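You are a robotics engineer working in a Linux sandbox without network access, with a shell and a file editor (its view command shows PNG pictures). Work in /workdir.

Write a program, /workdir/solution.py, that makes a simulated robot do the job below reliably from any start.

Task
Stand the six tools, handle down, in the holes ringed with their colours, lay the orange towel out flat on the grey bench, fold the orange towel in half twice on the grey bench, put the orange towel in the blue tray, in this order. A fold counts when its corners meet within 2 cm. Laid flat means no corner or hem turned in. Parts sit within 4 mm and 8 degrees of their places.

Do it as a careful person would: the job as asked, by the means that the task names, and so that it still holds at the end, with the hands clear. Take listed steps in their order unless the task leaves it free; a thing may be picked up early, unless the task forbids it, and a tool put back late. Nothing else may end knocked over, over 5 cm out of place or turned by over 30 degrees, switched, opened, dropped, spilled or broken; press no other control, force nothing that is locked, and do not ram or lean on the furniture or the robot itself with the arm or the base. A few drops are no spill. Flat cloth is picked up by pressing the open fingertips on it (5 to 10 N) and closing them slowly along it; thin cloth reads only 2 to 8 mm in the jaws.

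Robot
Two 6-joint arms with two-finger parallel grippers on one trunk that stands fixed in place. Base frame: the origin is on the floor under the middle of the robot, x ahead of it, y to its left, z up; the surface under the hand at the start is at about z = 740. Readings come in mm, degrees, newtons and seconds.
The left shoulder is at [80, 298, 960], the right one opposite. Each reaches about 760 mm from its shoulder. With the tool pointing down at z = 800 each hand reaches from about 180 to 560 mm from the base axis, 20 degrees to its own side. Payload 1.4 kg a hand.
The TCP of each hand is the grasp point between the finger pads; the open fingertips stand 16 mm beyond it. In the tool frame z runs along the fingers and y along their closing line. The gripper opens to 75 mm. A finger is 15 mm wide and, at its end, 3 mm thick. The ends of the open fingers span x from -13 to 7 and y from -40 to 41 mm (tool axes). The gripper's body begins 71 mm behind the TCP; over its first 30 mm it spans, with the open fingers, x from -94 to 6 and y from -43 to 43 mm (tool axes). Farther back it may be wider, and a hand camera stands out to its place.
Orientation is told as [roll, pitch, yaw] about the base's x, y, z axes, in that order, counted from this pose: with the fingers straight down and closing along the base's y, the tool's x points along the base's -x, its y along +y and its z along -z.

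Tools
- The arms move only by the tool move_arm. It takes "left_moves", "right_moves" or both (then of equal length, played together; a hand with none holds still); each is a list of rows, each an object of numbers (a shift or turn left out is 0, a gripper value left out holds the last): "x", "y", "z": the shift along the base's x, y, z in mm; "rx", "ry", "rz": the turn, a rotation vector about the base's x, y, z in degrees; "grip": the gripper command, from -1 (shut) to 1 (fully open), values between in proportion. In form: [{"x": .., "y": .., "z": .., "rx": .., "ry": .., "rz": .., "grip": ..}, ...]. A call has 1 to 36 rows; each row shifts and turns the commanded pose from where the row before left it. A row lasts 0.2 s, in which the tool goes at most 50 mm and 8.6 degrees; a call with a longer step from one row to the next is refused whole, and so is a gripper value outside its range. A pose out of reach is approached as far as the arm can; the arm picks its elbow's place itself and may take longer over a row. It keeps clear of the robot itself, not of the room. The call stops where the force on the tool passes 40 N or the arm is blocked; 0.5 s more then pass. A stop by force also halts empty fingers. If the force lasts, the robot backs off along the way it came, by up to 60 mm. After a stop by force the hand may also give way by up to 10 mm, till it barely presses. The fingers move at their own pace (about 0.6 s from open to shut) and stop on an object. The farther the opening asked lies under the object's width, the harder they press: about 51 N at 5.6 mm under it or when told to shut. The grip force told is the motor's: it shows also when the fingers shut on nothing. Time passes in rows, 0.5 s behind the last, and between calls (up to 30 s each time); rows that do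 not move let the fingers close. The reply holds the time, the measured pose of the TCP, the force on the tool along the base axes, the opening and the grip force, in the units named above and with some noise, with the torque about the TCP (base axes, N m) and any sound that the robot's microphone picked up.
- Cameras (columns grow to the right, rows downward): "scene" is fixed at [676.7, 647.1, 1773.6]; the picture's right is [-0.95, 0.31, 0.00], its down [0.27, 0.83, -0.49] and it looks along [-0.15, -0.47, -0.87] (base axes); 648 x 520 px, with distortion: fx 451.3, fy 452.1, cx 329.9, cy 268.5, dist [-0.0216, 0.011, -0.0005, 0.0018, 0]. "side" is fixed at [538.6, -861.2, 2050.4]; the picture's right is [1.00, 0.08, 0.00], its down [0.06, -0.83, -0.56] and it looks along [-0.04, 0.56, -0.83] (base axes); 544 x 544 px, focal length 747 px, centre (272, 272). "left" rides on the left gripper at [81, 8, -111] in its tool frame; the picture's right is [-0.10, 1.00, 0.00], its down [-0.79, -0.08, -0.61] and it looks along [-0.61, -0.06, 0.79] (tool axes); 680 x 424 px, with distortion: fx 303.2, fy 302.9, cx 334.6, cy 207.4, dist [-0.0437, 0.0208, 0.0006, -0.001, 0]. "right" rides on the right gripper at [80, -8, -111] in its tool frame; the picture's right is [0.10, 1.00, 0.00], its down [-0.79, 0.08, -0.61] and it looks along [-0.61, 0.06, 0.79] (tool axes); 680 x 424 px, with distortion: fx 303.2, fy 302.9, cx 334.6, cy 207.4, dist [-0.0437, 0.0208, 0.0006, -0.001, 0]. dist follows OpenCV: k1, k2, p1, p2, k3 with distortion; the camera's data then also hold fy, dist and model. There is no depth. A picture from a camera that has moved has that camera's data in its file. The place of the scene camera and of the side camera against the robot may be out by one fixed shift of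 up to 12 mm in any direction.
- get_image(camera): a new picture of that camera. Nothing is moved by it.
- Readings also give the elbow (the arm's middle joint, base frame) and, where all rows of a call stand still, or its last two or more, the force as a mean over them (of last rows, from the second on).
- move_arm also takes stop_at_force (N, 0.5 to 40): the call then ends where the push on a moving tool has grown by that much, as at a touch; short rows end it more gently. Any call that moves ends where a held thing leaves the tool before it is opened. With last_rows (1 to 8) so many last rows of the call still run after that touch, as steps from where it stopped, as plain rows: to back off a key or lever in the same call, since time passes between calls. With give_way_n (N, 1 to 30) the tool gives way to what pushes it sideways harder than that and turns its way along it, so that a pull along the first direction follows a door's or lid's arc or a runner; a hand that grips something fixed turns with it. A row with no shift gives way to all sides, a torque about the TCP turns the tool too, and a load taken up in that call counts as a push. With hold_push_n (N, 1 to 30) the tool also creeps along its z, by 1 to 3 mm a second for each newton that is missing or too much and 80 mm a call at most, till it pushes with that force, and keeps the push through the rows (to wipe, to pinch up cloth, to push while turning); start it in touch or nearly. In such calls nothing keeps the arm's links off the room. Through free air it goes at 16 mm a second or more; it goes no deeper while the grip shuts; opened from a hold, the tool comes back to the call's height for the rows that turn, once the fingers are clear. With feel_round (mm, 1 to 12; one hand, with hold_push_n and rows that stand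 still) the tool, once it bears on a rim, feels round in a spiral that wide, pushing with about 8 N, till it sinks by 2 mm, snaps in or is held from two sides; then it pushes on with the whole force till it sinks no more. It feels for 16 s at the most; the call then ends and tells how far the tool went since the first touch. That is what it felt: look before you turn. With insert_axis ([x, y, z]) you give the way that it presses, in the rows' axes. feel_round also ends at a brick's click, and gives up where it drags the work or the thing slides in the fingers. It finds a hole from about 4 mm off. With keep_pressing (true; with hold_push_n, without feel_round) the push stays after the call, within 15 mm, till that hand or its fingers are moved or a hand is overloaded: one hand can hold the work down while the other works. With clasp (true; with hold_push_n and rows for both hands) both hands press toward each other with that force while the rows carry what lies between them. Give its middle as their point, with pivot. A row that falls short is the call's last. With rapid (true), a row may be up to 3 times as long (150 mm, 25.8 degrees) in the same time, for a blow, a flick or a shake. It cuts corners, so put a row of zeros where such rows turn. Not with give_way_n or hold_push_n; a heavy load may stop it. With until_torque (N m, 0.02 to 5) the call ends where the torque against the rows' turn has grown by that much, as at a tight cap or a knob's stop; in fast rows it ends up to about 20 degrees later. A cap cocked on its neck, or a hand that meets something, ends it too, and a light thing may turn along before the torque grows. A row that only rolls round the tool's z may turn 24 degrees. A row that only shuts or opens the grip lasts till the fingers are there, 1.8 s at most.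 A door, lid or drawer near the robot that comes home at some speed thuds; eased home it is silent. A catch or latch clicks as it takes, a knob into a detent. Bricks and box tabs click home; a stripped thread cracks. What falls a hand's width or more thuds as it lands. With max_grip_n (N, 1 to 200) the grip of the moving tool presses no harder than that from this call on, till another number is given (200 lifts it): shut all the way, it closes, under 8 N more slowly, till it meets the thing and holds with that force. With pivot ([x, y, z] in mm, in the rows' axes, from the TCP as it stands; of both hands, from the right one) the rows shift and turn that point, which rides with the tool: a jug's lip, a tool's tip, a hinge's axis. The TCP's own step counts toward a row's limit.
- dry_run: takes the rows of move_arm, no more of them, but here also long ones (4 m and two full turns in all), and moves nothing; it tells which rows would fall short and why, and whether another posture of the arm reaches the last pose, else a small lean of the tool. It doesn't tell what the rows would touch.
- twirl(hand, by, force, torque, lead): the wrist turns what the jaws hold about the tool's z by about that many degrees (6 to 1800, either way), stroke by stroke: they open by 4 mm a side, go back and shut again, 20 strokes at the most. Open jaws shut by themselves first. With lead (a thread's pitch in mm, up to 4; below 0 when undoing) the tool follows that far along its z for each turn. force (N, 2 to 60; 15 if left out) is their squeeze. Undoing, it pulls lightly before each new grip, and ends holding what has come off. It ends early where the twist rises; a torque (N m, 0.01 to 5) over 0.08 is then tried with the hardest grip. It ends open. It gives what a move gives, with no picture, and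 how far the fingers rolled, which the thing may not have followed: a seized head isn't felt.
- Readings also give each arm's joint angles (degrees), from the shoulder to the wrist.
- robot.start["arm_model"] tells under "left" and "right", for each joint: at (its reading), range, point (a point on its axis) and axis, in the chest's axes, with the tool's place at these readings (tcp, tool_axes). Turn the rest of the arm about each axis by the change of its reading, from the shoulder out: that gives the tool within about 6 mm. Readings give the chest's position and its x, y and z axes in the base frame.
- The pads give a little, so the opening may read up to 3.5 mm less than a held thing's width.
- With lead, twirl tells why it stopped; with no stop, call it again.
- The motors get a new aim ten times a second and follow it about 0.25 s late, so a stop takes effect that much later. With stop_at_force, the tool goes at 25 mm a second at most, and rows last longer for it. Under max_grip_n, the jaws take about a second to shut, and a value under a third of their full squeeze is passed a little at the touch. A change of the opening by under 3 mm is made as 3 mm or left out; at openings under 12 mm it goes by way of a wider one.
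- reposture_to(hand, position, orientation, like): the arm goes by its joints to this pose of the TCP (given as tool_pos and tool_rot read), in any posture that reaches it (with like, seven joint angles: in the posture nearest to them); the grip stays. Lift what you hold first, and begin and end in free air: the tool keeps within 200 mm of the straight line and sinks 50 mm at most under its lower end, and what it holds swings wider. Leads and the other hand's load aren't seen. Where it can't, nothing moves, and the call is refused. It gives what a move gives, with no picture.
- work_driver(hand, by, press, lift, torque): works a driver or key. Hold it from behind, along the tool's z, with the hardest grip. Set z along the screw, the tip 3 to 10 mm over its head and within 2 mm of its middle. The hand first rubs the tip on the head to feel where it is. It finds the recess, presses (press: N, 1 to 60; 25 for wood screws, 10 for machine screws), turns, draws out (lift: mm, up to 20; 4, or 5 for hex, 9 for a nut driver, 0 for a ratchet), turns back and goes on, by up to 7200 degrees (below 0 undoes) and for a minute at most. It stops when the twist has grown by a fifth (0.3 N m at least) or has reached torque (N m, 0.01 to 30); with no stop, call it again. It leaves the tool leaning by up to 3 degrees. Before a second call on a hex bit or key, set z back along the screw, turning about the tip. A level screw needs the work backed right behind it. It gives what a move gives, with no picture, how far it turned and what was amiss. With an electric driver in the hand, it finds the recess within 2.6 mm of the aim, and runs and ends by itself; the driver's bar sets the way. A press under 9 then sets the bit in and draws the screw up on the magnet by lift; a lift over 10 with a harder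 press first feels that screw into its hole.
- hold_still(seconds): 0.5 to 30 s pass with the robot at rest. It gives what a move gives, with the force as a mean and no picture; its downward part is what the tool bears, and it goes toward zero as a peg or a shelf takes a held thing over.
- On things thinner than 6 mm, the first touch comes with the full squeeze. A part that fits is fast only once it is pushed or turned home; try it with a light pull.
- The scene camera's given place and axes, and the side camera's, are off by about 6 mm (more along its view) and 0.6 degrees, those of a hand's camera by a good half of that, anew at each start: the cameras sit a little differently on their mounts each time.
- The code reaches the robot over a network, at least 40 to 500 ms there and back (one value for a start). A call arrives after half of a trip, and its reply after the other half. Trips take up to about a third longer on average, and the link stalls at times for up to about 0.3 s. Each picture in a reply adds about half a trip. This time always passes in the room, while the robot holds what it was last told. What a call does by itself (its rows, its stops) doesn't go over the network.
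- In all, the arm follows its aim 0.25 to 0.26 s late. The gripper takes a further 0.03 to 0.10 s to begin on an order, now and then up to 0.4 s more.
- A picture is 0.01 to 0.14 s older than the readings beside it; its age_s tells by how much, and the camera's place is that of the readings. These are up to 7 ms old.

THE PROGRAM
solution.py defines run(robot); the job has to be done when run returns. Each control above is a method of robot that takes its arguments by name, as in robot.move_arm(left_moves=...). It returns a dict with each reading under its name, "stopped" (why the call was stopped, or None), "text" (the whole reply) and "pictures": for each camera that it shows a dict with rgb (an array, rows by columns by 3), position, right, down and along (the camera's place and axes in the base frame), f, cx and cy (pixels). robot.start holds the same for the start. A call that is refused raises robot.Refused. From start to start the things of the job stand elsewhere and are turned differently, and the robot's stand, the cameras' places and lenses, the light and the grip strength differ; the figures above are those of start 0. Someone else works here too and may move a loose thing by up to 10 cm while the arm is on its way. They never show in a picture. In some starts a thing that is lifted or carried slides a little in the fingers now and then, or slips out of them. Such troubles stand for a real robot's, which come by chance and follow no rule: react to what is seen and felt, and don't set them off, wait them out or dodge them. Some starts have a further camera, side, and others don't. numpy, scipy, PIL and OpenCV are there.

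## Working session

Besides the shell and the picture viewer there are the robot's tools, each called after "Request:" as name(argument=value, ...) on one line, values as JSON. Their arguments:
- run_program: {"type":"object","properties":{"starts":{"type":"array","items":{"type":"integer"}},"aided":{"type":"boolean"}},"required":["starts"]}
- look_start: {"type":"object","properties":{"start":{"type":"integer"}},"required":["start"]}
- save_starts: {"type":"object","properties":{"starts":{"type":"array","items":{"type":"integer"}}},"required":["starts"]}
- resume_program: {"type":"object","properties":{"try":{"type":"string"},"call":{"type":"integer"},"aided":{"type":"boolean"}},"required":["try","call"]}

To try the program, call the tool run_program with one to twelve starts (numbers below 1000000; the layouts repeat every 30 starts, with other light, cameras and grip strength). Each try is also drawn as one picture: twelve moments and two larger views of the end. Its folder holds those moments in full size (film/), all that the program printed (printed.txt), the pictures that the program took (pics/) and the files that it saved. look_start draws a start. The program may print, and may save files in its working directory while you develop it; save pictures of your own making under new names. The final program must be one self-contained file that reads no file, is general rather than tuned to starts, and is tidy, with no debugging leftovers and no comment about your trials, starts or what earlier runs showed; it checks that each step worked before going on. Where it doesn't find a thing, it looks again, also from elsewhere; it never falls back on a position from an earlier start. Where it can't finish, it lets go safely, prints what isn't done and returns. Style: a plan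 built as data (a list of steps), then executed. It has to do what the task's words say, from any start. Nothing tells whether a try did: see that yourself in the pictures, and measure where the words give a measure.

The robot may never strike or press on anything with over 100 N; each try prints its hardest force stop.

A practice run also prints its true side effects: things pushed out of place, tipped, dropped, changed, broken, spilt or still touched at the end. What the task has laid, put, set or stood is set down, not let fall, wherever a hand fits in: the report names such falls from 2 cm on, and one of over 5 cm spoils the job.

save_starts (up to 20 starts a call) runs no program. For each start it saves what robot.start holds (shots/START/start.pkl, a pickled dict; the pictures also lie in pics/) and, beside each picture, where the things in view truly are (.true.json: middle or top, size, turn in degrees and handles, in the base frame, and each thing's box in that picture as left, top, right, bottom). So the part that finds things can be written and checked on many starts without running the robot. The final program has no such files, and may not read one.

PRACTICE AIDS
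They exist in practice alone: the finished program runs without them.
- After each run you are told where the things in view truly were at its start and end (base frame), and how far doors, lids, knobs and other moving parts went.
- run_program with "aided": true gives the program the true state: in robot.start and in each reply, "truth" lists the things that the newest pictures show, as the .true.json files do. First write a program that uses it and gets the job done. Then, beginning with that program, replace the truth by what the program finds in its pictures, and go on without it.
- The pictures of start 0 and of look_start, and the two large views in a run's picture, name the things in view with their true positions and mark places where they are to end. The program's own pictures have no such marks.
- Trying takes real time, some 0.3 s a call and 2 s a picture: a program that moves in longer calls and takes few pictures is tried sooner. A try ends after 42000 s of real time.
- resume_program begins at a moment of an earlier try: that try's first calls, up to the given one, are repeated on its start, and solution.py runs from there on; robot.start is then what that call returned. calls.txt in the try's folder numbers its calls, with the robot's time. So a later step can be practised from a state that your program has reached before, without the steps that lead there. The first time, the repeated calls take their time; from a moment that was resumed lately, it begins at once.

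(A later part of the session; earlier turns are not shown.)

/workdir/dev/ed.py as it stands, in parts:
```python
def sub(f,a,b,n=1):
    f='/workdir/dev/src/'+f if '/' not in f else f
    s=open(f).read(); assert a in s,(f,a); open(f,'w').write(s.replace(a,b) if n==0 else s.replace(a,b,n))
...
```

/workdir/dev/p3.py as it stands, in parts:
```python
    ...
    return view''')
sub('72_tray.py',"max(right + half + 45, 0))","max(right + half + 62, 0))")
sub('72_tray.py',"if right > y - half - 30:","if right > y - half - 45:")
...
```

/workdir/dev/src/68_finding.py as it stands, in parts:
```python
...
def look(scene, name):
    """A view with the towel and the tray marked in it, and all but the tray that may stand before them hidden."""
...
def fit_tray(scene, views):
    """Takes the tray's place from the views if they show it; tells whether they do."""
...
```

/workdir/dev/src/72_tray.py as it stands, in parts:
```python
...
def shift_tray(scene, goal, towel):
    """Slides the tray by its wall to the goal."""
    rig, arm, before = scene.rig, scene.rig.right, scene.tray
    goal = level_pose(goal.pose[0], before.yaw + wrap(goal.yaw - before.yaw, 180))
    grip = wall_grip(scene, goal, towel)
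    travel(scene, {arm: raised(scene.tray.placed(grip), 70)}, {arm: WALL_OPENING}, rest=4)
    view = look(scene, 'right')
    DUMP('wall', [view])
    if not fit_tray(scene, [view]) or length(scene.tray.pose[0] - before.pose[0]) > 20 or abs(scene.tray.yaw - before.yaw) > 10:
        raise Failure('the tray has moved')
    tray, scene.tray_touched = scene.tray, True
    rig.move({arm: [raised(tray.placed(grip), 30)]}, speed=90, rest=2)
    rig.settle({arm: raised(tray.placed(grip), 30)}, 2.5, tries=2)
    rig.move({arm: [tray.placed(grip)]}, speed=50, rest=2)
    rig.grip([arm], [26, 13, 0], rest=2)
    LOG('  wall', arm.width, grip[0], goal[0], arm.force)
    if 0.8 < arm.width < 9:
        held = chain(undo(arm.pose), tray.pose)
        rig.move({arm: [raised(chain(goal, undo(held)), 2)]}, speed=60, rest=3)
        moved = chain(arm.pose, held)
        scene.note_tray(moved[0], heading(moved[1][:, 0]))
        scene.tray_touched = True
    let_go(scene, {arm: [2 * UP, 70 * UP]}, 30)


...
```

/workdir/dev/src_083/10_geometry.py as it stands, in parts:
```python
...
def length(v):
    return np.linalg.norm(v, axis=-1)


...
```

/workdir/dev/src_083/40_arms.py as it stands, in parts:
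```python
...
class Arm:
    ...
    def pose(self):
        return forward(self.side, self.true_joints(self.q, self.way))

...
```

```bash
cd /workdir/dev; python3 g1.py 1 14 2>&1 | tail -32| cut -c1-200
```

```text
  home [97.8  2.3  0.1]
   travel 70 0 35.0 53.0
   tray r [ 400.1 -384.6] -9.79 [ 16. 200.   0. 336.] 1.0
   tray r [ 400.2 -384.6] -9.79 [ 16. 200.   0. 336.] 1.0
   tray r [ 369.3 -409.2] 80.8 [  0.  16. 288.   8.] 0.82
TROUBLE the tray has moved
   travel 70 0 35.0 53.0
   tray rs [ 399.5 -383.6] -9.92 [  0. 280. 240. 312.] 1.0
  home [97.8  2.3  0.1]
   travel 70 0 35.0 53.0
   tray r [ 400.1 -384.6] -9.79 [ 16. 200.   0. 336.] 1.0
   tray r [ 400.2 -384.6] -9.79 [ 16. 200.   0. 336.] 1.0
   tray r [ 369.3 -409.2] 80.8 [  0.  16. 288.   8.] 0.82
TROUBLE the tray has moved
   travel 70 0 35.0 53.0
   tray rs [ 399.5 -383.6] -9.92 [  0. 280. 240. 312.] 1.0
  home [97.8  2.3  0.1]
   travel 70 0 35.0 53.0
   tray r [ 400.1 -384.6] -9.79 [ 16. 200.   0. 336.] 1.0
   tray r [ 400.2 -384.6] -9.79 [ 16. 200.   0. 336.] 1.0
   tray r [ 369.3 -409.2] 80.8 [  0.  16. 288.   8.] 0.82
TROUBLE the tray has moved
   travel 70 0 35.0 53.0
   tray rs [ 399.5 -383.6] -9.92 [  0. 280. 240. 312.] 1.0
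  home [97.8  2.3  0.1]
   travel 70 0 35.0 53.0
   tray r [ 400.1 -384.6] -9.79 [ 16. 200.   0. 336.] 1.0
   tray r [ 400.2 -384.6] -9.79 [ 16. 200.   0. 336.] 1.0
   tray r [ 369.3 -409.2] 80.8 [  0.  16. 288.   8.] 0.82
TROUBLE the tray has moved
TROUBLE the tray is not back in its place | [] None 
14 left ['put the tray back'] ['TROUBLE the tray has moved', 'TROUBLE the tray has moved', 'TROUBLE the tray has moved', 'TROUBLE the tray has moved', 'TROUBLE the tray has moved', 'TROUBLE the tray i
```

```bash
cd /workdir/dev; cat > /tmp/e.py <<'E'
from ed import *
sub('72_tray.py', """    if not fit_tray(scene, [view]) or length(scene.tray.pose[0] - before.pose[0]) > 20 or abs(scene.tray.yaw - before.yaw) > 10:
""", """    seen = fit_tray(scene, [view]) or fit_tray(scene, [view] + [look(scene, name) for name in rig.fixed])
    if not seen or length(scene.tray.pose[0] - before.pose[0]) > 20 or abs(scene.tray.yaw - before.yaw) > 10:
""")
E
PYTHONPATH=. python3 /tmp/e.py; python3 g1.py 1 14 2>&1 | tail -12| cut -c1-200; cd ..; dev/build.sh dev/t13.py
```

```text
   tray r [ 400.2 -384.6] -9.79 [ 16. 200.   0. 336.] 1.0
   tray r [ 369.3 -409.2] 80.8 [  0.  16. 288.   8.] 0.82
   tray rss [ 399.7 -384.6] -9.85 [256. 360. 296. 344.] 1.0
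  wall 4 [-80. 117.  29.] [ 301.6 -385.9  740. ] [ 0.5 -0.5  0.5]
   carry {'r': '-9/0/32/54'}
   travel 70 0 36.99 54.99
   tray rs [ 301.5 -385. ] -9.89 [  0. 176.  48. 184.] 1.0
   tray rs [ 301.4 -384.9] -9.89 [  0. 176.  48. 184.] 1.0
   tray rs [ 325.3 -420.1] 80.2 [  0.  48. 192.   0.] 0.86
   tray r [ 302.9 -386.1] -10.01 [  0. 160.  96. 216.] 1.0
  home [ 1.   0.7 -0.1]
14 left [] [] slack (6, 167, 34) room (8, 95) travel (21.11, 109) 39
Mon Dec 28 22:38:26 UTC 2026
```

Request:
run_program(starts=[150,152,155,156,157,159,162,163,164,165,167,169], aided=true)

```text
start 150: the program ran to its end; ended at 949 s after 472 calls; force stops 0; side effects: none; picture: runs/084_start150/film.png
truly, at the start (base frame, mm): tool stand middle [621.0, 271.0, 772.0], turned -84.0 degrees; red mop brush middle [337.0, 241.0, 770.0], turned 6.0 degrees; blue ball stylus middle [379.0, 248.0, 770.0], turned 6.0 degrees; yellow sponge stick middle [422.0, 252.0, 770.0], turned 6.0 degrees; green rubber shaper middle [465.0, 260.0, 770.0], turned 6.0 degrees; purple liner brush middle [508.0, 261.0, 770.0], turned 6.0 degrees; black hole punch middle [550.0, 266.0, 770.0], turned 6.0 degrees; orange towel middle [507.0, 21.0, 763.0], its own corners [[436.0, 70.0, 743.0], [503.0, -39.0, 745.0], [629.0, -75.0, 748.0], [480.0, 72.0, 772.0]], 28% lying open; grey bench top [530.0, 15.0, 740.0], turned -90.0 degrees; blue tray top [510.0, -268.0, 744.0], turned -87.0 degrees; blue tray middle [510.0, -268.0, 755.0], turned -87.0 degrees; tool board middle [486.0, 256.0, 754.0], turned -84.0 degrees
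truly, at the end (base frame, mm): tool stand middle [621.0, 271.0, 772.0], turned -84.0 degrees; red mop brush middle [337.0, 241.0, 770.0], turned 6.0 degrees; blue ball stylus middle [379.0, 248.0, 770.0], turned 6.0 degrees; yellow sponge stick middle [422.0, 252.0, 770.0], turned 6.0 degrees; green rubber shaper middle [465.0, 260.0, 770.0], turned 6.0 degrees; purple liner brush middle [508.0, 261.0, 770.0], turned 6.0 degrees; black hole punch middle [550.0, 266.0, 770.0], turned 6.0 degrees; orange towel middle [511.0, -42.0, 750.0], its own corners [[331.0, 73.0, 743.0], [406.0, -147.0, 743.0], [572.0, -141.0, 769.0], [634.0, 81.0, 743.0]], 57% lying open; grey bench top [530.0, 15.0, 740.0], turned -90.0 degrees; blue tray top [510.0, -268.0, 744.0], turned -86.0 degrees; tool board middle [486.0, 256.0, 754.0], turned -84.0 degrees; blue tray middle [510.0, -268.0, 755.0], turned -86.0 degrees
Could not lay the towel flat: it does not come to lie flat.

start 152: the program ran to its end; ended at 881 s after 429 calls; force stops 0; side effects: none; picture: runs/084_start152/film.png
truly, at the start (base frame, mm): tool stand middle [532.0, 247.0, 772.0], turned -93.0 degrees; red mop brush middle [247.0, 266.0, 770.0], turned -3.0 degrees; blue ball stylus middle [290.0, 266.0, 770.0], turned -3.0 degrees; yellow sponge stick middle [333.0, 262.0, 770.0], turned -3.0 degrees; green rubber shaper middle [376.0, 263.0, 770.0], turned -3.0 degrees; purple liner brush middle [419.0, 257.0, 770.0], turned -3.0 degrees; black hole punch middle [462.0, 254.0, 770.0], turned -3.0 degrees; orange towel middle [509.0, -77.0, 762.0], its own corners [[435.0, -31.0, 743.0], [503.0, -139.0, 745.0], [628.0, -175.0, 747.0], [494.0, -16.0, 764.0]], 30% lying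 open; grey bench top [530.0, -85.0, 740.0], turned -90.0 degrees; blue tray top [507.0, -406.0, 744.0], turned -92.0 degrees; tool board middle [396.0, 255.0, 754.0], turned -93.0 degrees
truly, at the end (base frame, mm): tool stand middle [532.0, 247.0, 772.0], turned -93.0 degrees; red mop brush middle [247.0, 266.0, 770.0], turned -3.0 degrees; blue ball stylus middle [290.0, 266.0, 770.0], turned -3.0 degrees; yellow sponge stick middle [333.0, 262.0, 770.0], turned -3.0 degrees; green rubber shaper middle [376.0, 263.0, 770.0], turned -3.0 degrees; purple liner brush middle [419.0, 257.0, 770.0], turned -3.0 degrees; black hole punch middle [462.0, 254.0, 770.0], turned -3.0 degrees; orange towel middle [527.0, -102.0, 749.0], its own corners [[545.0, 104.0, 746.0], [588.0, -143.0, 752.0], [407.0, -280.0, 755.0], [398.0, 2.0, 743.0]], 56% lying open; grey bench top [530.0, -85.0, 740.0], turned -90.0 degrees; blue tray top [507.0, -406.0, 744.0], turned -92.0 degrees; tool board middle [396.0, 255.0, 754.0], turned -93.0 degrees; blue tray middle [507.0, -406.0, 755.0], turned -92.0 degrees
Could not lay the towel flat: it does not come to lie flat.

start 155: the program ran to its end; ended at 1040 s after 495 calls; force stops 0; side effects: none; picture: runs/084_start155/film.png
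truly, at the start (base frame, mm): tool stand middle [501.0, 239.0, 772.0], turned -93.0 degrees; red mop brush middle [216.0, 254.0, 770.0], turned -3.0 degrees; blue ball stylus middle [259.0, 254.0, 770.0], turned -3.0 degrees; yellow sponge stick middle [302.0, 251.0, 770.0], turned -3.0 degrees; green rubber shaper middle [345.0, 253.0, 770.0], turned -3.0 degrees; purple liner brush middle [388.0, 247.0, 770.0], turned -3.0 degrees; black hole punch middle [431.0, 245.0, 770.0], turned -3.0 degrees; orange towel middle [457.0, 22.0, 763.0], its own corners [[386.0, 70.0, 743.0], [453.0, -39.0, 745.0], [579.0, -75.0, 747.0], [462.0, 134.0, 806.0]], 28% lying open; grey bench top [480.0, 15.0, 740.0], turned -90.0 degrees; blue tray top [373.0, -318.0, 744.0], turned -95.0 degrees; tool board middle [365.0, 245.0, 754.0], turned -93.0 degrees; blue tray middle [373.0, -318.0, 755.0], turned -95.0 degrees
truly, at the end (base frame, mm): tool stand middle [501.0, 239.0, 772.0], turned -93.0 degrees; red mop brush middle [216.0, 254.0, 770.0], turned -3.0 degrees; blue ball stylus middle [259.0, 254.0, 770.0], turned -3.0 degrees; yellow sponge stick middle [305.0, 252.0, 770.0], turned 180.0 degrees; green rubber shaper middle [345.0, 253.0, 770.0], turned -3.0 degrees; purple liner brush middle [388.0, 247.0, 770.0], turned -3.0 degrees; black hole punch middle [431.0, 245.0, 770.0], turned -3.0 degrees; orange towel middle [353.0, -341.0, 756.0], its own corners [[251.0, -405.0, 747.0], [253.0, -414.0, 760.0], [247.0, -394.0, 764.0], [273.0, -418.0, 747.0]], 27% lying open; grey bench top [480.0, 15.0, 740.0], turned -90.0 degrees; blue tray top [342.0, -355.0, 744.0], turned -96.0 degrees; blue tray middle [342.0, -355.0, 755.0], turned -96.0 degrees; tool board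 middle [365.0, 246.0, 754.0], turned -93.0 degrees
Could not put the tray back: the tray is not back in its place.

start 156: the program ran to its end; ended at 961 s after 424 calls; force stops 0; side effects: none; picture: runs/084_start156/film.png
truly, at the start (base frame, mm): tool stand middle [601.0, 297.0, 772.0], turned -96.0 degrees; red mop brush middle [318.0, 330.0, 770.0], turned -6.0 degrees; blue ball stylus middle [361.0, 327.0, 770.0], turned -6.0 degrees; yellow sponge stick middle [403.0, 322.0, 770.0], turned -6.0 degrees; green rubber shaper middle [447.0, 320.0, 770.0], turned -6.0 degrees; purple liner brush middle [489.0, 312.0, 770.0], turned -6.0 degrees; black hole punch middle [532.0, 307.0, 770.0], turned -6.0 degrees; orange towel middle [459.0, 23.0, 762.0], its own corners [[385.0, 69.0, 743.0], [453.0, -39.0, 745.0], [578.0, -75.0, 747.0], [444.0, 84.0, 764.0]], 30% lying open; blue tray top [511.0, -317.0, 744.0], turned -91.0 degrees; tool board middle [466.0, 312.0, 754.0], turned -96.0 degrees; blue tray middle [511.0, -317.0, 755.0], turned -91.0 degrees
truly, at the end (base frame, mm): tool stand middle [601.0, 297.0, 772.0], turned -96.0 degrees; red mop brush middle [318.0, 330.0, 770.0], turned -6.0 degrees; blue ball stylus middle [361.0, 327.0, 770.0], turned -6.0 degrees; yellow sponge stick middle [403.0, 322.0, 770.0], turned -6.0 degrees; green rubber shaper middle [447.0, 320.0, 770.0], turned -6.0 degrees; purple liner brush middle [489.0, 312.0, 770.0], turned -6.0 degrees; black hole punch middle [532.0, 307.0, 770.0], turned -6.0 degrees; orange towel middle [515.0, -28.0, 746.0], its own corners [[602.0, 130.0, 759.0], [615.0, -159.0, 763.0], [336.0, -180.0, 743.0], [335.0, 111.0, 754.0]], 75% lying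 open; grey bench top [480.0, 15.0, 740.0], turned -90.0 degrees; blue tray top [511.0, -317.0, 744.0], turned -91.0 degrees; tool board middle [466.0, 312.0, 754.0], turned -96.0 degrees; blue tray middle [511.0, -317.0, 755.0], turned -91.0 degrees
Taking the towel up again: the left hand cannot get at the towel.
Could not lay the towel flat: it does not come to lie flat.

start 157: the program ran to its end; ended at 1025 s after 529 calls; force stops 0; side effects: none; picture: runs/084_start157/film.png
truly, at the start (base frame, mm): tool stand middle [581.0, 291.0, 772.0], turned -82.0 degrees; red mop brush middle [298.0, 252.0, 770.0], turned 8.0 degrees; blue ball stylus middle [340.0, 260.0, 770.0], turned 8.0 degrees; yellow sponge stick middle [383.0, 266.0, 770.0], turned 8.0 degrees; green rubber shaper middle [425.0, 275.0, 770.0], turned 8.0 degrees; purple liner brush middle [468.0, 278.0, 770.0], turned 8.0 degrees; black hole punch middle [511.0, 283.0, 770.0], turned 8.0 degrees; orange towel middle [459.0, -27.0, 762.0], its own corners [[385.0, 19.0, 743.0], [453.0, -89.0, 745.0], [578.0, -125.0, 747.0], [444.0, 34.0, 764.0]], 30% lying open; grey bench top [480.0, -35.0, 740.0], turned -90.0 degrees; blue tray top [352.0, -332.0, 744.0], turned -99.0 degrees; tool board middle [446.0, 272.0, 754.0], turned -82.0 degrees; blue tray middle [352.0, -332.0, 755.0], turned -99.0 degrees
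truly, at the end (base frame, mm): tool stand middle [581.0, 291.0, 772.0], turned -82.0 degrees; red mop brush middle [298.0, 252.0, 770.0], turned 8.0 degrees; blue ball stylus middle [340.0, 260.0, 770.0], turned 8.0 degrees; yellow sponge stick middle [383.0, 266.0, 770.0], turned 8.0 degrees; green rubber shaper middle [425.0, 275.0, 770.0], turned 8.0 degrees; purple liner brush middle [468.0, 278.0, 770.0], turned 8.0 degrees; black hole punch middle [511.0, 283.0, 770.0], turned 8.0 degrees; orange towel middle [477.0, -74.0, 746.0], its own corners [[587.0, 27.0, 788.0], [603.0, -205.0, 749.0], [289.0, -203.0, 743.0], [291.0, 75.0, 744.0]], 74% lying open; grey bench top [480.0, -35.0, 740.0], turned -90.0 degrees; blue tray top [362.0, -337.0, 744.0], turned -97.0 degrees; blue tray middle [362.0, -337.0, 755.0], turned -97.0 degrees; tool board middle [446.0, 272.0, 754.0], turned -82.0 degrees
Taking the towel up again: the towel is not in view.
Taking the towel up again: the left hand cannot get at the towel.
Taking the towel up again: the left hand cannot get at the towel.
Could not lay the towel flat: it does not come to lie flat.

start 159: the program ran to its end; ended at 928 s after 507 calls; force stops 0; side effects: none; picture: runs/084_start159/film.png
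truly, at the start (base frame, mm): tool stand middle [630.0, 307.0, 772.0], turned -70.0 degrees; red mop brush middle [361.0, 211.0, 770.0], turned 20.0 degrees; blue ball stylus middle [401.0, 228.0, 770.0], turned 20.0 degrees; yellow sponge stick middle [442.0, 241.0, 770.0], turned 20.0 degrees; green rubber shaper middle [481.0, 260.0, 770.0], turned 20.0 degrees; purple liner brush middle [522.0, 271.0, 770.0], turned 20.0 degrees; black hole punch middle [563.0, 285.0, 770.0], turned 20.0 degrees; orange towel middle [509.0, -27.0, 762.0], its own corners [[435.0, 19.0, 743.0], [503.0, -89.0, 745.0], [628.0, -125.0, 747.0], [494.0, 34.0, 764.0]], 30% lying open; grey bench top [530.0, -35.0, 740.0], turned -90.0 degrees; blue tray top [441.0, -336.0, 744.0], turned -79.0 degrees; tool board middle [502.0, 260.0, 754.0], turned -70.0 degrees; blue tray middle [441.0, -336.0, 755.0], turned -79.0 degrees
truly, at the end (base frame, mm): tool stand middle [630.0, 308.0, 772.0], turned -71.0 degrees; red mop brush middle [361.0, 217.0, 770.0], turned 20.0 degrees; blue ball stylus middle [400.0, 232.0, 770.0], turned 19.0 degrees; yellow sponge stick middle [442.0, 244.0, 770.0], turned 19.0 degrees; green rubber shaper middle [481.0, 262.0, 770.0], turned 19.0 degrees; purple liner brush middle [522.0, 273.0, 770.0], turned 19.0 degrees; black hole punch middle [563.0, 287.0, 770.0], turned 19.0 degrees; orange towel middle [552.0, -55.0, 749.0], its own corners [[463.0, 138.0, 765.0], [352.0, -124.0, 752.0], [627.0, -254.0, 771.0], [618.0, 14.0, 762.0]], 67% lying open; grey bench top [530.0, -35.0, 740.0], turned -90.0 degrees; blue tray top [436.0, -344.0, 744.0], turned -80.0 degrees; blue tray middle [436.0, -344.0, 755.0], turned -80.0 degrees; tool board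 middle [502.0, 263.0, 754.0], turned -71.0 degrees
Taking the towel up again: the towel is not in view.
Could not lay the towel flat: it does not come to lie flat.

start 162: the program ran to its end; ended at 890 s after 470 calls; force stops 0; side effects: none; picture: runs/084_start162/film.png
truly, at the start (base frame, mm): tool stand middle [531.0, 258.0, 772.0], turned -89.0 degrees; red mop brush middle [246.0, 257.0, 770.0], turned 1.0 degrees; blue ball stylus middle [289.0, 259.0, 770.0], turned 1.0 degrees; yellow sponge stick middle [332.0, 259.0, 770.0], turned 1.0 degrees; green rubber shaper middle [375.0, 263.0, 770.0], turned 1.0 degrees; purple liner brush middle [418.0, 260.0, 770.0], turned 1.0 degrees; black hole punch middle [461.0, 260.0, 770.0], turned 1.0 degrees; orange towel middle [457.0, 21.0, 763.0], its own corners [[386.0, 70.0, 743.0], [453.0, -39.0, 745.0], [578.0, -74.0, 747.0], [430.0, 72.0, 772.0]], 28% lying open; grey bench top [480.0, 15.0, 740.0], turned -90.0 degrees; blue tray top [420.0, -250.0, 744.0], turned -85.0 degrees; tool board middle [395.0, 256.0, 754.0], turned -89.0 degrees; blue tray middle [420.0, -250.0, 755.0], turned -85.0 degrees
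truly, at the end (base frame, mm): tool stand middle [531.0, 258.0, 772.0], turned -89.0 degrees; red mop brush middle [246.0, 257.0, 770.0], turned 1.0 degrees; blue ball stylus middle [289.0, 259.0, 770.0], turned 1.0 degrees; yellow sponge stick middle [332.0, 259.0, 770.0], turned 1.0 degrees; green rubber shaper middle [375.0, 263.0, 770.0], turned 1.0 degrees; purple liner brush middle [418.0, 260.0, 770.0], turned 1.0 degrees; black hole punch middle [461.0, 260.0, 770.0], turned 1.0 degrees; orange towel middle [435.0, -5.0, 746.0], its own corners [[626.0, 145.0, 744.0], [610.0, -142.0, 743.0], [239.0, -151.0, 743.0], [305.0, 90.0, 743.0]], 86% lying open; grey bench top [480.0, 15.0, 740.0], turned -90.0 degrees; blue tray top [422.0, -259.0, 744.0], turned -85.0 degrees; tool board middle [395.0, 256.0, 754.0], turned -89.0 degrees; blue tray middle [422.0, -259.0, 755.0], turned -85.0 degrees
Could not lay the towel flat: it does not come to lie flat.

start 163: the program ran to its end; ended at 903 s after 461 calls; force stops 0; side effects: none; picture: runs/084_start163/film.png
truly, at the start (base frame, mm): tool stand middle [560.0, 276.0, 772.0], turned -103.0 degrees; red mop brush middle [283.0, 344.0, 770.0], turned -13.0 degrees; blue ball stylus middle [325.0, 336.0, 770.0], turned -13.0 degrees; yellow sponge stick middle [367.0, 325.0, 770.0], turned -13.0 degrees; green rubber shaper middle [409.0, 318.0, 770.0], turned -13.0 degrees; purple liner brush middle [450.0, 305.0, 770.0], turned -13.0 degrees; black hole punch middle [492.0, 295.0, 770.0], turned -13.0 degrees; orange towel middle [459.0, 23.0, 762.0], its own corners [[385.0, 69.0, 743.0], [453.0, -39.0, 745.0], [578.0, -75.0, 747.0], [444.0, 84.0, 764.0]], 30% lying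 open; grey bench top [480.0, 15.0, 740.0], turned -90.0 degrees; blue tray top [449.0, -284.0, 744.0], turned -95.0 degrees; tool board middle [428.0, 307.0, 754.0], turned -103.0 degrees; blue tray middle [449.0, -284.0, 755.0], turned -95.0 degrees
truly, at the end (base frame, mm): tool stand middle [560.0, 276.0, 772.0], turned -103.0 degrees; red mop brush middle [283.0, 344.0, 770.0], turned -13.0 degrees; blue ball stylus middle [325.0, 336.0, 770.0], turned -13.0 degrees; yellow sponge stick middle [367.0, 325.0, 770.0], turned -13.0 degrees; green rubber shaper middle [409.0, 318.0, 770.0], turned -13.0 degrees; purple liner brush middle [450.0, 305.0, 770.0], turned -13.0 degrees; black hole punch middle [492.0, 295.0, 770.0], turned -13.0 degrees; orange towel middle [419.0, -15.0, 747.0], its own corners [[257.0, 122.0, 746.0], [266.0, -159.0, 752.0], [558.0, -148.0, 743.0], [526.0, 145.0, 743.0]], 69% lying open; grey bench top [480.0, 15.0, 740.0], turned -90.0 degrees; blue tray top [452.0, -289.0, 744.0], turned -95.0 degrees; tool board middle [428.0, 307.0, 754.0], turned -103.0 degrees; blue tray middle [452.0, -289.0, 755.0], turned -95.0 degrees
Could not lay the towel flat: it does not come to lie flat.

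start 164: the program ran to its end; ended at 916 s after 486 calls; force stops 0; side effects: none; picture: runs/084_start164/film.png
truly, at the start (base frame, mm): tool stand middle [541.0, 279.0, 772.0], turned -89.0 degrees; red mop brush middle [255.0, 274.0, 770.0], turned 1.0 degrees; blue ball stylus middle [298.0, 277.0, 770.0], turned 1.0 degrees; yellow sponge stick middle [341.0, 277.0, 770.0], turned 1.0 degrees; green rubber shaper middle [384.0, 282.0, 770.0], turned 1.0 degrees; purple liner brush middle [427.0, 279.0, 770.0], turned 1.0 degrees; black hole punch middle [470.0, 280.0, 770.0], turned 1.0 degrees; orange towel middle [409.0, -77.0, 762.0], its own corners [[335.0, -31.0, 743.0], [403.0, -139.0, 745.0], [528.0, -175.0, 747.0], [394.0, -16.0, 764.0]], 30% lying open; grey bench top [430.0, -85.0, 740.0], turned -90.0 degrees; blue tray top [301.0, -385.0, 744.0], turned -100.0 degrees; tool board middle [405.0, 276.0, 754.0], turned -89.0 degrees; blue tray middle [301.0, -385.0, 755.0], turned -100.0 degrees
truly, at the end (base frame, mm): tool stand middle [541.0, 279.0, 772.0], turned -89.0 degrees; red mop brush middle [255.0, 274.0, 770.0], turned 1.0 degrees; blue ball stylus middle [298.0, 277.0, 770.0], turned 1.0 degrees; yellow sponge stick middle [341.0, 277.0, 770.0], turned 1.0 degrees; green rubber shaper middle [384.0, 282.0, 770.0], turned 1.0 degrees; purple liner brush middle [427.0, 279.0, 770.0], turned 1.0 degrees; black hole punch middle [470.0, 280.0, 770.0], turned 1.0 degrees; orange towel middle [428.0, -69.0, 765.0], its own corners [[431.0, 107.0, 748.0], [411.0, -3.0, 743.0], [419.0, -173.0, 743.0], [365.0, -111.0, 753.0]], 22% lying open; blue tray top [306.0, -396.0, 744.0], turned -98.0 degrees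; blue tray middle [306.0, -396.0, 755.0], turned -98.0 degrees; tool board middle [405.0, 276.0, 754.0], turned -89.0 degrees
Taking the towel up again: the towel is not in view.
Taking the towel up again: the left hand cannot get at the towel.
Could not lay the towel flat: it does not come to lie flat.

start 165: the program ran to its end; ended at 1265 s after 725 calls; force stops 3, the hardest at 41 N; side effects: none; picture: runs/084_start165/film.png
truly, at the start (base frame, mm): tool stand middle [537.0, 307.0, 772.0], turned -87.0 degrees; red mop brush middle [252.0, 295.0, 770.0], turned 3.0 degrees; blue ball stylus middle [295.0, 299.0, 770.0], turned 3.0 degrees; yellow sponge stick middle [338.0, 300.0, 770.0], turned 3.0 degrees; green rubber shaper middle [381.0, 306.0, 770.0], turned 3.0 degrees; purple liner brush middle [424.0, 304.0, 770.0], turned 3.0 degrees; black hole punch middle [467.0, 306.0, 770.0], turned 3.0 degrees; orange towel middle [509.0, -27.0, 762.0], its own corners [[435.0, 19.0, 743.0], [503.0, -89.0, 745.0], [628.0, -125.0, 747.0], [494.0, 34.0, 764.0]], 30% lying open; grey bench top [530.0, -35.0, 740.0], turned -90.0 degrees; blue tray top [591.0, -343.0, 744.0], turned -87.0 degrees; tool board middle [402.0, 300.0, 754.0], turned -87.0 degrees
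truly, at the end (base frame, mm): tool stand middle [537.0, 307.0, 772.0], turned -87.0 degrees; red mop brush middle [252.0, 295.0, 770.0], turned 3.0 degrees; blue ball stylus middle [295.0, 299.0, 770.0], turned 3.0 degrees; yellow sponge stick middle [338.0, 300.0, 770.0], turned 3.0 degrees; green rubber shaper middle [381.0, 306.0, 770.0], turned 3.0 degrees; purple liner brush middle [424.0, 304.0, 770.0], turned 3.0 degrees; black hole punch middle [467.0, 306.0, 770.0], turned 3.0 degrees; orange towel middle [465.0, 0.0, 756.0], its own corners [[584.0, -125.0, 743.0], [433.0, -3.0, 749.0], [365.0, 52.0, 746.0], [440.0, -68.0, 774.0]], 35% lying open; grey bench top [530.0, -35.0, 740.0], turned -90.0 degrees; blue tray top [591.0, -343.0, 744.0], turned -87.0 degrees; tool board middle [402.0, 300.0, 754.0], turned -87.0 degrees
Could not put the towel in the tray: the arms were stopped: stopped in row 25 (right hand): the arm was blocked; the commanded pose is now the measured one.
Could not look at the bench: an arm does not get through.
Could not look at the bench: an arm does not get through.
Could not put the tray back: an arm does not get through.

start 167: the program ran to its end; ended at 951 s after 519 calls; force stops 0; side effects: none; picture: runs/084_start167/film.png
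truly, at the start (base frame, mm): tool stand middle [497.0, 247.0, 772.0], turned -92.0 degrees; red mop brush middle [212.0, 259.0, 770.0], turned -2.0 degrees; blue ball stylus middle [255.0, 260.0, 770.0], turned -2.0 degrees; yellow sponge stick middle [298.0, 257.0, 770.0], turned -2.0 degrees; green rubber shaper middle [341.0, 259.0, 770.0], turned -2.0 degrees; purple liner brush middle [384.0, 254.0, 770.0], turned -2.0 degrees; black hole punch middle [427.0, 252.0, 770.0], turned -2.0 degrees; orange towel middle [459.0, -77.0, 762.0], its own corners [[385.0, -31.0, 743.0], [453.0, -139.0, 745.0], [578.0, -175.0, 747.0], [444.0, -16.0, 764.0]], 30% lying open; grey bench top [480.0, -85.0, 740.0], turned -90.0 degrees; blue tray top [383.0, -399.0, 744.0], turned -102.0 degrees; tool board middle [361.0, 252.0, 754.0], turned -92.0 degrees
truly, at the end (base frame, mm): tool stand middle [498.0, 249.0, 772.0], turned -92.0 degrees; red mop brush middle [212.0, 260.0, 770.0], turned -2.0 degrees; blue ball stylus middle [256.0, 260.0, 770.0], turned -2.0 degrees; yellow sponge stick middle [300.0, 258.0, 770.0], turned -3.0 degrees; green rubber shaper middle [342.0, 260.0, 770.0], turned -2.0 degrees; purple liner brush middle [384.0, 255.0, 770.0], turned -2.0 degrees; black hole punch middle [427.0, 253.0, 770.0], turned -2.0 degrees; orange towel middle [403.0, -10.0, 746.0], its own corners [[525.0, 111.0, 744.0], [474.0, -176.0, 743.0], [478.0, -153.0, 749.0], [524.0, 129.0, 752.0]], 52% lying open; grey bench top [480.0, -85.0, 740.0], turned -90.0 degrees; blue tray top [383.0, -399.0, 744.0], turned -102.0 degrees; blue tray middle [383.0, -399.0, 755.0], turned -102.0 degrees; tool board middle [362.0, 253.0, 754.0], turned -92.0 degrees
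Could not put the towel in the tray: packet spoilt.

start 169: the program ran to its end; ended at 930 s after 421 calls; force stops 0; side effects: towel tray was pushed out of place; picture: runs/084_start169/film.png
truly, at the start (base frame, mm): tool stand middle [649.0, 257.0, 772.0], turned -83.0 degrees; red mop brush middle [366.0, 222.0, 770.0], turned 7.0 degrees; blue ball stylus middle [408.0, 230.0, 770.0], turned 7.0 degrees; yellow sponge stick middle [451.0, 234.0, 770.0], turned 7.0 degrees; green rubber shaper middle [493.0, 243.0, 770.0], turned 7.0 degrees; purple liner brush middle [536.0, 245.0, 770.0], turned 7.0 degrees; black hole punch middle [579.0, 251.0, 770.0], turned 7.0 degrees; orange towel middle [509.0, -27.0, 762.0], its own corners [[435.0, 19.0, 743.0], [503.0, -89.0, 745.0], [628.0, -125.0, 747.0], [494.0, 34.0, 764.0]], 30% lying open; grey bench top [530.0, -35.0, 740.0], turned -90.0 degrees; blue tray top [410.0, -327.0, 744.0], turned -75.0 degrees; tool board middle [514.0, 240.0, 754.0], turned -83.0 degrees; blue tray middle [410.0, -327.0, 755.0], turned -75.0 degrees
truly, at the end (base frame, mm): tool stand middle [651.0, 258.0, 772.0], turned -82.0 degrees; red mop brush middle [368.0, 220.0, 770.0], turned 8.0 degrees; blue ball stylus middle [411.0, 228.0, 770.0], turned 8.0 degrees; yellow sponge stick middle [453.0, 233.0, 770.0], turned 8.0 degrees; green rubber shaper middle [495.0, 242.0, 770.0], turned 8.0 degrees; purple liner brush middle [539.0, 245.0, 770.0], turned 8.0 degrees; black hole punch middle [581.0, 250.0, 770.0], turned 8.0 degrees; orange towel middle [424.0, -81.0, 746.0], its own corners [[250.0, 66.0, 743.0], [260.0, -218.0, 756.0], [530.0, -231.0, 748.0], [562.0, 57.0, 743.0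]], 71% lying open; grey bench top [530.0, -35.0, 740.0], turned -90.0 degrees; blue tray top [422.0, -393.0, 744.0], turned -88.0 degrees; blue tray middle [422.0, -393.0, 755.0], turned -88.0 degrees; tool board middle [517.0, 238.0, 754.0], turned -82.0 degrees
Could not lay the towel flat: it does not come to lie flat.
Could not put the tray back: the tray is not back in its place.
```

```bash
cd /workdir; cat dev/v.py; for d in runs/084_start*; do echo "== $d"; grep -E "STEP|DONE|TROUBLE|LEFT|REPLY" $d/log.txt | awk '{ $2=""; print }' | cut -c1-90 | grep -v "STEP $" | grep -v "STEP" | tr '\n' ';' | sed 's/open [0-9.]* top[^;]*//g' ; echo; done
```

```text
import sys,re,glob,numpy as np
run=sys.argv[1]
dirs=sorted(glob.glob(f'/workdir/runs/{run}_start*'),key=lambda d:int(d.split('start')[-1]))
if len(sys.argv)>2: dirs=[f'/workdir/runs/{run}_start{s}' for s in sys.argv[2:]]
num=lambda s:[float(x) for x in re.findall(r'-?\d+\.?\d*',s)]
for d in dirs:
    out=[]; last=None; wp=np.zeros(2)
    for l in open(d+'/log.txt'):
        m=re.match(r'\s*([\d.]+) #(\d+)\s+(\S+)(.*)',l)
        if not m: continue
        t,n,key,rest=m.groups(); head,_,c=rest.partition('|'); c=num(c); C=np.array(c[:12]).reshape(4,3) if len(c)>=12 else None; v=num(head)
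        if key=='workplace': wp=np.array(v[:2])
        if key=='tip':
            p=np.array(num(head.split('seen')[1])); dist=np.linalg.norm(C[:,:2]-p[:2],axis=1) if C is not None else np.zeros(1)
            last='%s%d:%d/f%.2f'%(head.split()[0][0].upper(),dist.argmin(),dist.min(),p[4])
        if key=='shut': out.append((last or 'pinch')+'/w'+','.join('%.1f'%w for w in v[6::7])); last=None
        if key=='trail': out.append('trail%d'%v[-1])
        if key=='stretch': out.append('S%d>%d'%(v[0],v[1]))
        if key=='flaps': out.append('flaps')
        if key in('AWAY','TOWARD') and C is not None:
            o=C[np.argsort(C[:,0])]; o=o[:2] if key=='AWAY' else o[2:]; o=o[np.argsort(-o[:,1])]
            out.append('%s%d(%d,%d w%d z%d %d%%)'%(key[0],v[0],*(o[:,0]-wp[0]),np.linalg.norm(o[0,:2]-o[1,:2]),o[:,2].max()-740,100*c[12]))
        if key=='SIDE': out.append('Y'+re.sub(r'[ .]+',' ',head.strip()))
        if key=='UNFLAT': out.append('|'+str(re.search(r'open (\S+)',l) and re.search(r'open (\S+)',l)[1]))
        if key=='TROUBLE': out.append('!'+head.strip()[:45]+'!\n   ')
        if key=='REPLY': out.append('REPLY'+head[:70])
        if key=='wall': out.append('tray')
        if key in('NOT','DONE'): out.append('<%s #%s t%d %s>\n   '%(key,n,float(t),re.search(r'open (\S+) top (\S+)',l) and '%s %s %s'%re.search(r'open (\S+) top (\S+) pairs (.*?\])',l).groups()))
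    print(d.split('start')[-1]+':',' '.join(out).replace('!\n    <','! <').rstrip())
== runs/084_start150
337.4  DONE lay the towel flat ;408.3  DONE fold the towel in half ;437.8  DONE turn the towel lengthwise ;510.1  DONE fold the towel in half again ;628.3  DONE put the towel in the tray ;628.3  LEFT [];908.3  TROUBLE it does not come to lie flat | [[338,69,743],[412,-182,743],[591,-225,763],;913.5  NOT DONE lay the towel flat ;913.5  LEFT ['lay the towel flat', 'fold the towel in half', 'turn the towel lengthwise', ;
== runs/084_start152
289.3  DONE lay the towel flat ;363.8  DONE fold the towel in half ;397.1  DONE turn the towel lengthwise ;478.4  DONE fold the towel in half again ;605.1  DONE put the towel in the tray ;605.1  LEFT [];732.0  TROUBLE missed | [[239,50,743],[388,55,744],[311,-50,744],[207,41,841]] 0.26;863.0  TROUBLE it does not come to lie flat | [[545,104,746],[588,-143,752],[407,-280,755];868.6  NOT DONE lay the towel flat ;868.6  LEFT ['lay the towel flat', 'fold the towel in half', 'turn the towel lengthwise', ;
== runs/084_start155
593.1  DONE lay the towel flat ;672.8  DONE fold the towel in half ;704.6  DONE turn the towel lengthwise ;782.4  DONE fold the towel in half again ;913.4  DONE put the towel in the tray ;913.4  LEFT [];1033.4  TROUBLE the tray is not back in its place | [[251,-405,747],[253,-414,760],[247,-3;
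== runs/084_start156
280.6  DONE lay the towel flat ;345.7  DONE fold the towel in half ;380.7  DONE turn the towel lengthwise ;459.4  DONE fold the towel in half again ;594.6  DONE put the towel in the tray ;594.6  LEFT [];653.0  TROUBLE the left hand cannot get at the towel | [[247,-107,778],[273,-108,799],[283;695.8  TROUBLE missed | [[335,22,743],[382,32,743],[403,44,743],[352,-13,743]] 0.16;941.2  TROUBLE it does not come to lie flat | [[602,130,759],[615,-159,763],[336,-180,743];947.7  NOT DONE lay the towel flat ;947.7  LEFT ['lay the towel flat', 'fold the towel in half', 'turn the towel lengthwise', ;
== runs/084_start157
285.9  DONE lay the towel flat ;351.7  DONE fold the towel in half ;381.8  DONE turn the towel lengthwise ;446.4  DONE fold the towel in half again ;565.3  NOT DONE put the towel in the tray ;622.6  TROUBLE the towel is not in view | [[227,-170,776],[211,-191,777],[175,-200,822],[3;687.9  TROUBLE the left hand cannot get at the towel | [[251,-163,743],[214,-181,743],[181;746.6  TROUBLE the left hand cannot get at the towel | [[280,-215,817],[225,-208,801],[177;988.4  TROUBLE it does not come to lie flat | [[587,27,788],[604,-205,750],[290,-221,743],;992.4  NOT DONE lay the towel flat ;992.4  LEFT ['lay the towel flat', 'fold the towel in half', 'turn the towel lengthwise', ;
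== runs/084_start159
295.2  DONE lay the towel flat ;365.1  DONE fold the towel in half ;392.1  DONE turn the towel lengthwise ;460.0  DONE fold the towel in half again ;580.5  DONE put the towel in the tray ;580.5  LEFT [];762.1  TROUBLE the towel is not in view | [[407,-88,743],[294,-212,820],[193,158,741],[223;893.4  TROUBLE it does not come to lie flat | [[463,138,765],[352,-124,752],[628,-254,772];897.9  NOT DONE lay the towel flat ;897.9  LEFT ['lay the towel flat', 'fold the towel in half', 'turn the towel lengthwise', ;
== runs/084_start162
288.5  DONE lay the towel flat ;362.0  DONE fold the towel in half ;390.1  DONE turn the towel lengthwise ;462.8  DONE fold the towel in half again ;575.0  DONE put the towel in the tray ;575.0  LEFT [];854.2  TROUBLE it does not come to lie flat | [[626,145,744],[625,-149,743],[240,-161,743];859.0  NOT DONE lay the towel flat ;859.0  LEFT ['lay the towel flat', 'fold the towel in half', 'turn the towel lengthwise', ;
== runs/084_start163
281.7  DONE lay the towel flat ;333.1  DONE fold the towel in half ;366.2  DONE turn the towel lengthwise ;438.1  DONE fold the towel in half again ;557.4  DONE put the towel in the tray ;557.4  LEFT [];724.0  TROUBLE missed | [[331,-125,743],[273,-180,935],[469,-202,743],[548,31,743]] 0.39;865.7  TROUBLE it does not come to lie flat | [[257,122,746],[261,-162,753],[559,-148,744];870.0  NOT DONE lay the towel flat ;870.0  LEFT ['lay the towel flat', 'fold the towel in half', 'turn the towel lengthwise', ;
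== runs/084_start164
146.9  TROUBLE missed | [[580,14,743],[415,-122,742],[270,-174,947],[446,-201,743]] 0.41;288.6  DONE lay the towel flat ;350.0  DONE fold the towel in half ;379.4  DONE turn the towel lengthwise ;445.4  DONE fold the towel in half again ;554.4  DONE put the towel in the tray ;554.4  LEFT [];568.0  TROUBLE the right hand cannot get at the towel | [[304,-447,747],[310,-452,766],[30;691.7  TROUBLE the towel is not in view | [[244,-209,743],[353,-236,750],[292,62,750],[321;858.9  TROUBLE missed | [[261,-104,869],[273,-162,759],[421,-176,743],[362,-118,743]] 0.19;861.5  TROUBLE the left hand cannot get at the towel | [[261,-104,869],[270,-161,760],[419;880.8  TROUBLE it does not come to lie flat | [[431,107,748],[411,-3,743],[419,-173,743],[;884.6  NOT DONE lay the towel flat ;884.6  LEFT ['lay the towel flat', 'fold the towel in half', 'turn the towel lengthwise', ;
== runs/084_start165
290.5  DONE lay the towel flat ;360.2  DONE fold the towel in half ;393.9  DONE turn the towel lengthwise ;465.5  DONE fold the towel in half again ;590.2  DONE put the towel in the tray ;590.2  LEFT [];855.5  DONE lay the towel flat ;928.7  DONE fold the towel in half ;963.6  DONE turn the towel lengthwise ;1037.9  DONE fold the towel in half again ;1131.7  REPLY {'stopped': 'stopped in row 11 (right hand): the force on the tool passed it;1132.8  REPLY {'stopped': 'stopped in row 3 (right hand): the force on the tool passed its;1136.4  REPLY {'stopped': 'stopped in row 4 (right hand): the force on the tool passed its;1143.2  REPLY {'stopped': 'stopped in row 25 (right hand): the arm was blocked; the comman;1143.2  TROUBLE the arms were stopped: stopped in row 25 (right hand): the arm was blocked;1145.5  REPLY {'right hand out of reach, approached as far as the arm can':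 'row 1 (row 1:;1149.8  REPLY {'stopped': 'stopped in row 10 (right hand): the arm was blocked; the comman;1152.5  REPLY {'right hand out of reach, approached as far as the arm can': 'row 1 (row 1:;1154.5  REPLY {'right hand out of reach, approached as far as the arm can': 'row 1 (row 1:;1156.5  REPLY {'right hand out of reach, approached as far as the arm can': 'row 1 (row 1:;1158.7  REPLY {'right hand out of reach, approached as far as the arm can': 'row 1 (row 1:;1161.7  REPLY {'right hand out of reach, approached as far as the arm can': 'row 5 (row 5:;1164.6  REPLY {'right hand out of reach, approached as far as the arm can': 'row 1 (row 1:;1167.5  REPLY {'right hand out of reach, approached as far as the arm can': 'row 1 (row 1:;1170.6  REPLY {'right hand out of reach, approached as far as the arm can': 'row 1 (row 1:;1173.5  REPLY {'right hand out of reach, approached as far as the arm can': 'row 1 (row 1:;1176.4  REPLY {'right hand out of reach, approached as far as the arm can': 'row 1 (row 1:;1179.3  REPLY {'right hand out of reach, approached as far as the arm can': 'row 1 (row 1:;1182.3  REPLY {'right hand out of reach, approached as far as the arm can': 'row 1 (row 1:;1185.3  REPLY {'right hand out of reach, approached as far as the arm can': 'row 1 (row 1:;1187.3  TROUBLE an arm does not get through | [[584,-125,743],[433,-3,749],[365,52,746],[4;1189.8  REPLY {'right hand out of reach, approached as far as the arm can': 'row 3 (row 3:;1192.7  REPLY {'right hand out of reach, approached as far as the arm can': 'row 1 (row 1:;1195.9  REPLY {'right hand out of reach, approached as far as the arm can': 'row 1 (row 1:;1198.8  REPLY {'right hand out of reach, approached as far as the arm can': 'row 1 (row 1:;1201.7  REPLY {'right hand out of reach, approached as far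 as the arm can': 'row 1 (row 1:;1204.7  REPLY {'right hand out of reach, approached as far as the arm can': 'row 1 (row 1:;1207.5  REPLY {'right hand out of reach, approached as far as the arm can': 'row 1 (row 1:;1211.1  REPLY {'right hand out of reach, approached as far as the arm can': 'row 4 (row 4:;1214.0  REPLY {'right hand out of reach, approached as far as the arm can': 'row 1 (row 1:;1217.0  REPLY {'right hand out of reach, approached as far as the arm can': 'row 1 (row 1:;1220.0  REPLY {'right hand out of reach, approached as far as the arm can': 'row 1 (row 1:;1222.9  REPLY {'right hand out of reach, approached as far as the arm can': 'row 1 (row 1:;1225.8  REPLY {'right hand out of reach, approached as far as the arm can': 'row 1 (row 1:;1228.7  REPLY {'right hand out of reach, approached as far as the arm can': 'row 1 (row 1:;1230.7  TROUBLE an arm does not get through | [[584,-125,743],[433,-3,749],[365,52,746],[4;1230.7  LEFT ['put the towel in the tray'];1232.3  REPLY {'right hand out of reach, approached as far as the arm can': 'row 4 (row 4:;1234.3  REPLY {'right hand out of reach, approached as far as the arm can': 'row 1 (row 1:;1236.3  REPLY {'right hand out of reach, approached as far as the arm can': 'row 1 (row 1:;1238.3  REPLY {'right hand out of reach, approached as far as the arm can': 'row 1 (row 1:;1240.3  REPLY {'right hand out of reach, approached as far as the arm can': 'row 1 (row 1:;1242.3  REPLY {'right hand out of reach, approached as far as the arm can': 'row 1 (row 1:;1243.5  TROUBLE an arm does not get through | [[584,-125,743],[433,-3,749],[365,52,746],[4;1245.4  REPLY {'right hand out of reach, approached as far as the arm can': 'row 2 (row 2:;1248.4  REPLY {'right hand out of reach, approached as far as the arm can': 'row 1 (row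 1:;1251.3  REPLY {'right hand out of reach, approached as far as the arm can': 'row 1 (row 1:;1254.2  REPLY {'right hand out of reach, approached as far as the arm can': 'row 1 (row 1:;1257.1  REPLY {'right hand out of reach, approached as far as the arm can': 'row 1 (row 1:;1260.0  REPLY {'right hand out of reach, approached as far as the arm can': 'row 1 (row 1:;1263.0  REPLY {'right hand out of reach, approached as far as the arm can': 'row 1 (row 1:;
== runs/084_start167
255.1  DONE lay the towel flat ;323.4  DONE fold the towel in half ;353.5  DONE turn the towel lengthwise ;420.4  DONE fold the towel in half again ;488.2  TROUBLE packet spoilt | [[479,-162,747],[488,-154,752],[474,-164,761],[452,-136,745;492.3  NOT DONE put the towel in the tray ;868.3  DONE lay the towel flat ;940.9  NOT DONE fold the towel in half ;940.9  LEFT ['fold the towel in half', 'turn the towel lengthwise', 'fold the towel in hal;
== runs/084_start169
227.9  TROUBLE the right hand cannot get at the towel | [[316,17,757],[341,-164,748],[647,;868.0  TROUBLE it does not come to lie flat | [[250,66,743],[260,-218,756],[530,-231,748],;873.2  NOT DONE lay the towel flat ;873.2  LEFT ['lay the towel flat', 'fold the towel in half', 'turn the towel lengthwise', ;882.4  TROUBLE the tray has moved;893.0  TROUBLE the tray has moved;903.1  TROUBLE the tray has moved;913.2  TROUBLE the tray has moved;923.8  TROUBLE the tray has moved;923.8  TROUBLE the tray is not back in its place | [[250,66,743],[260,-218,756],[530,-231,;
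```

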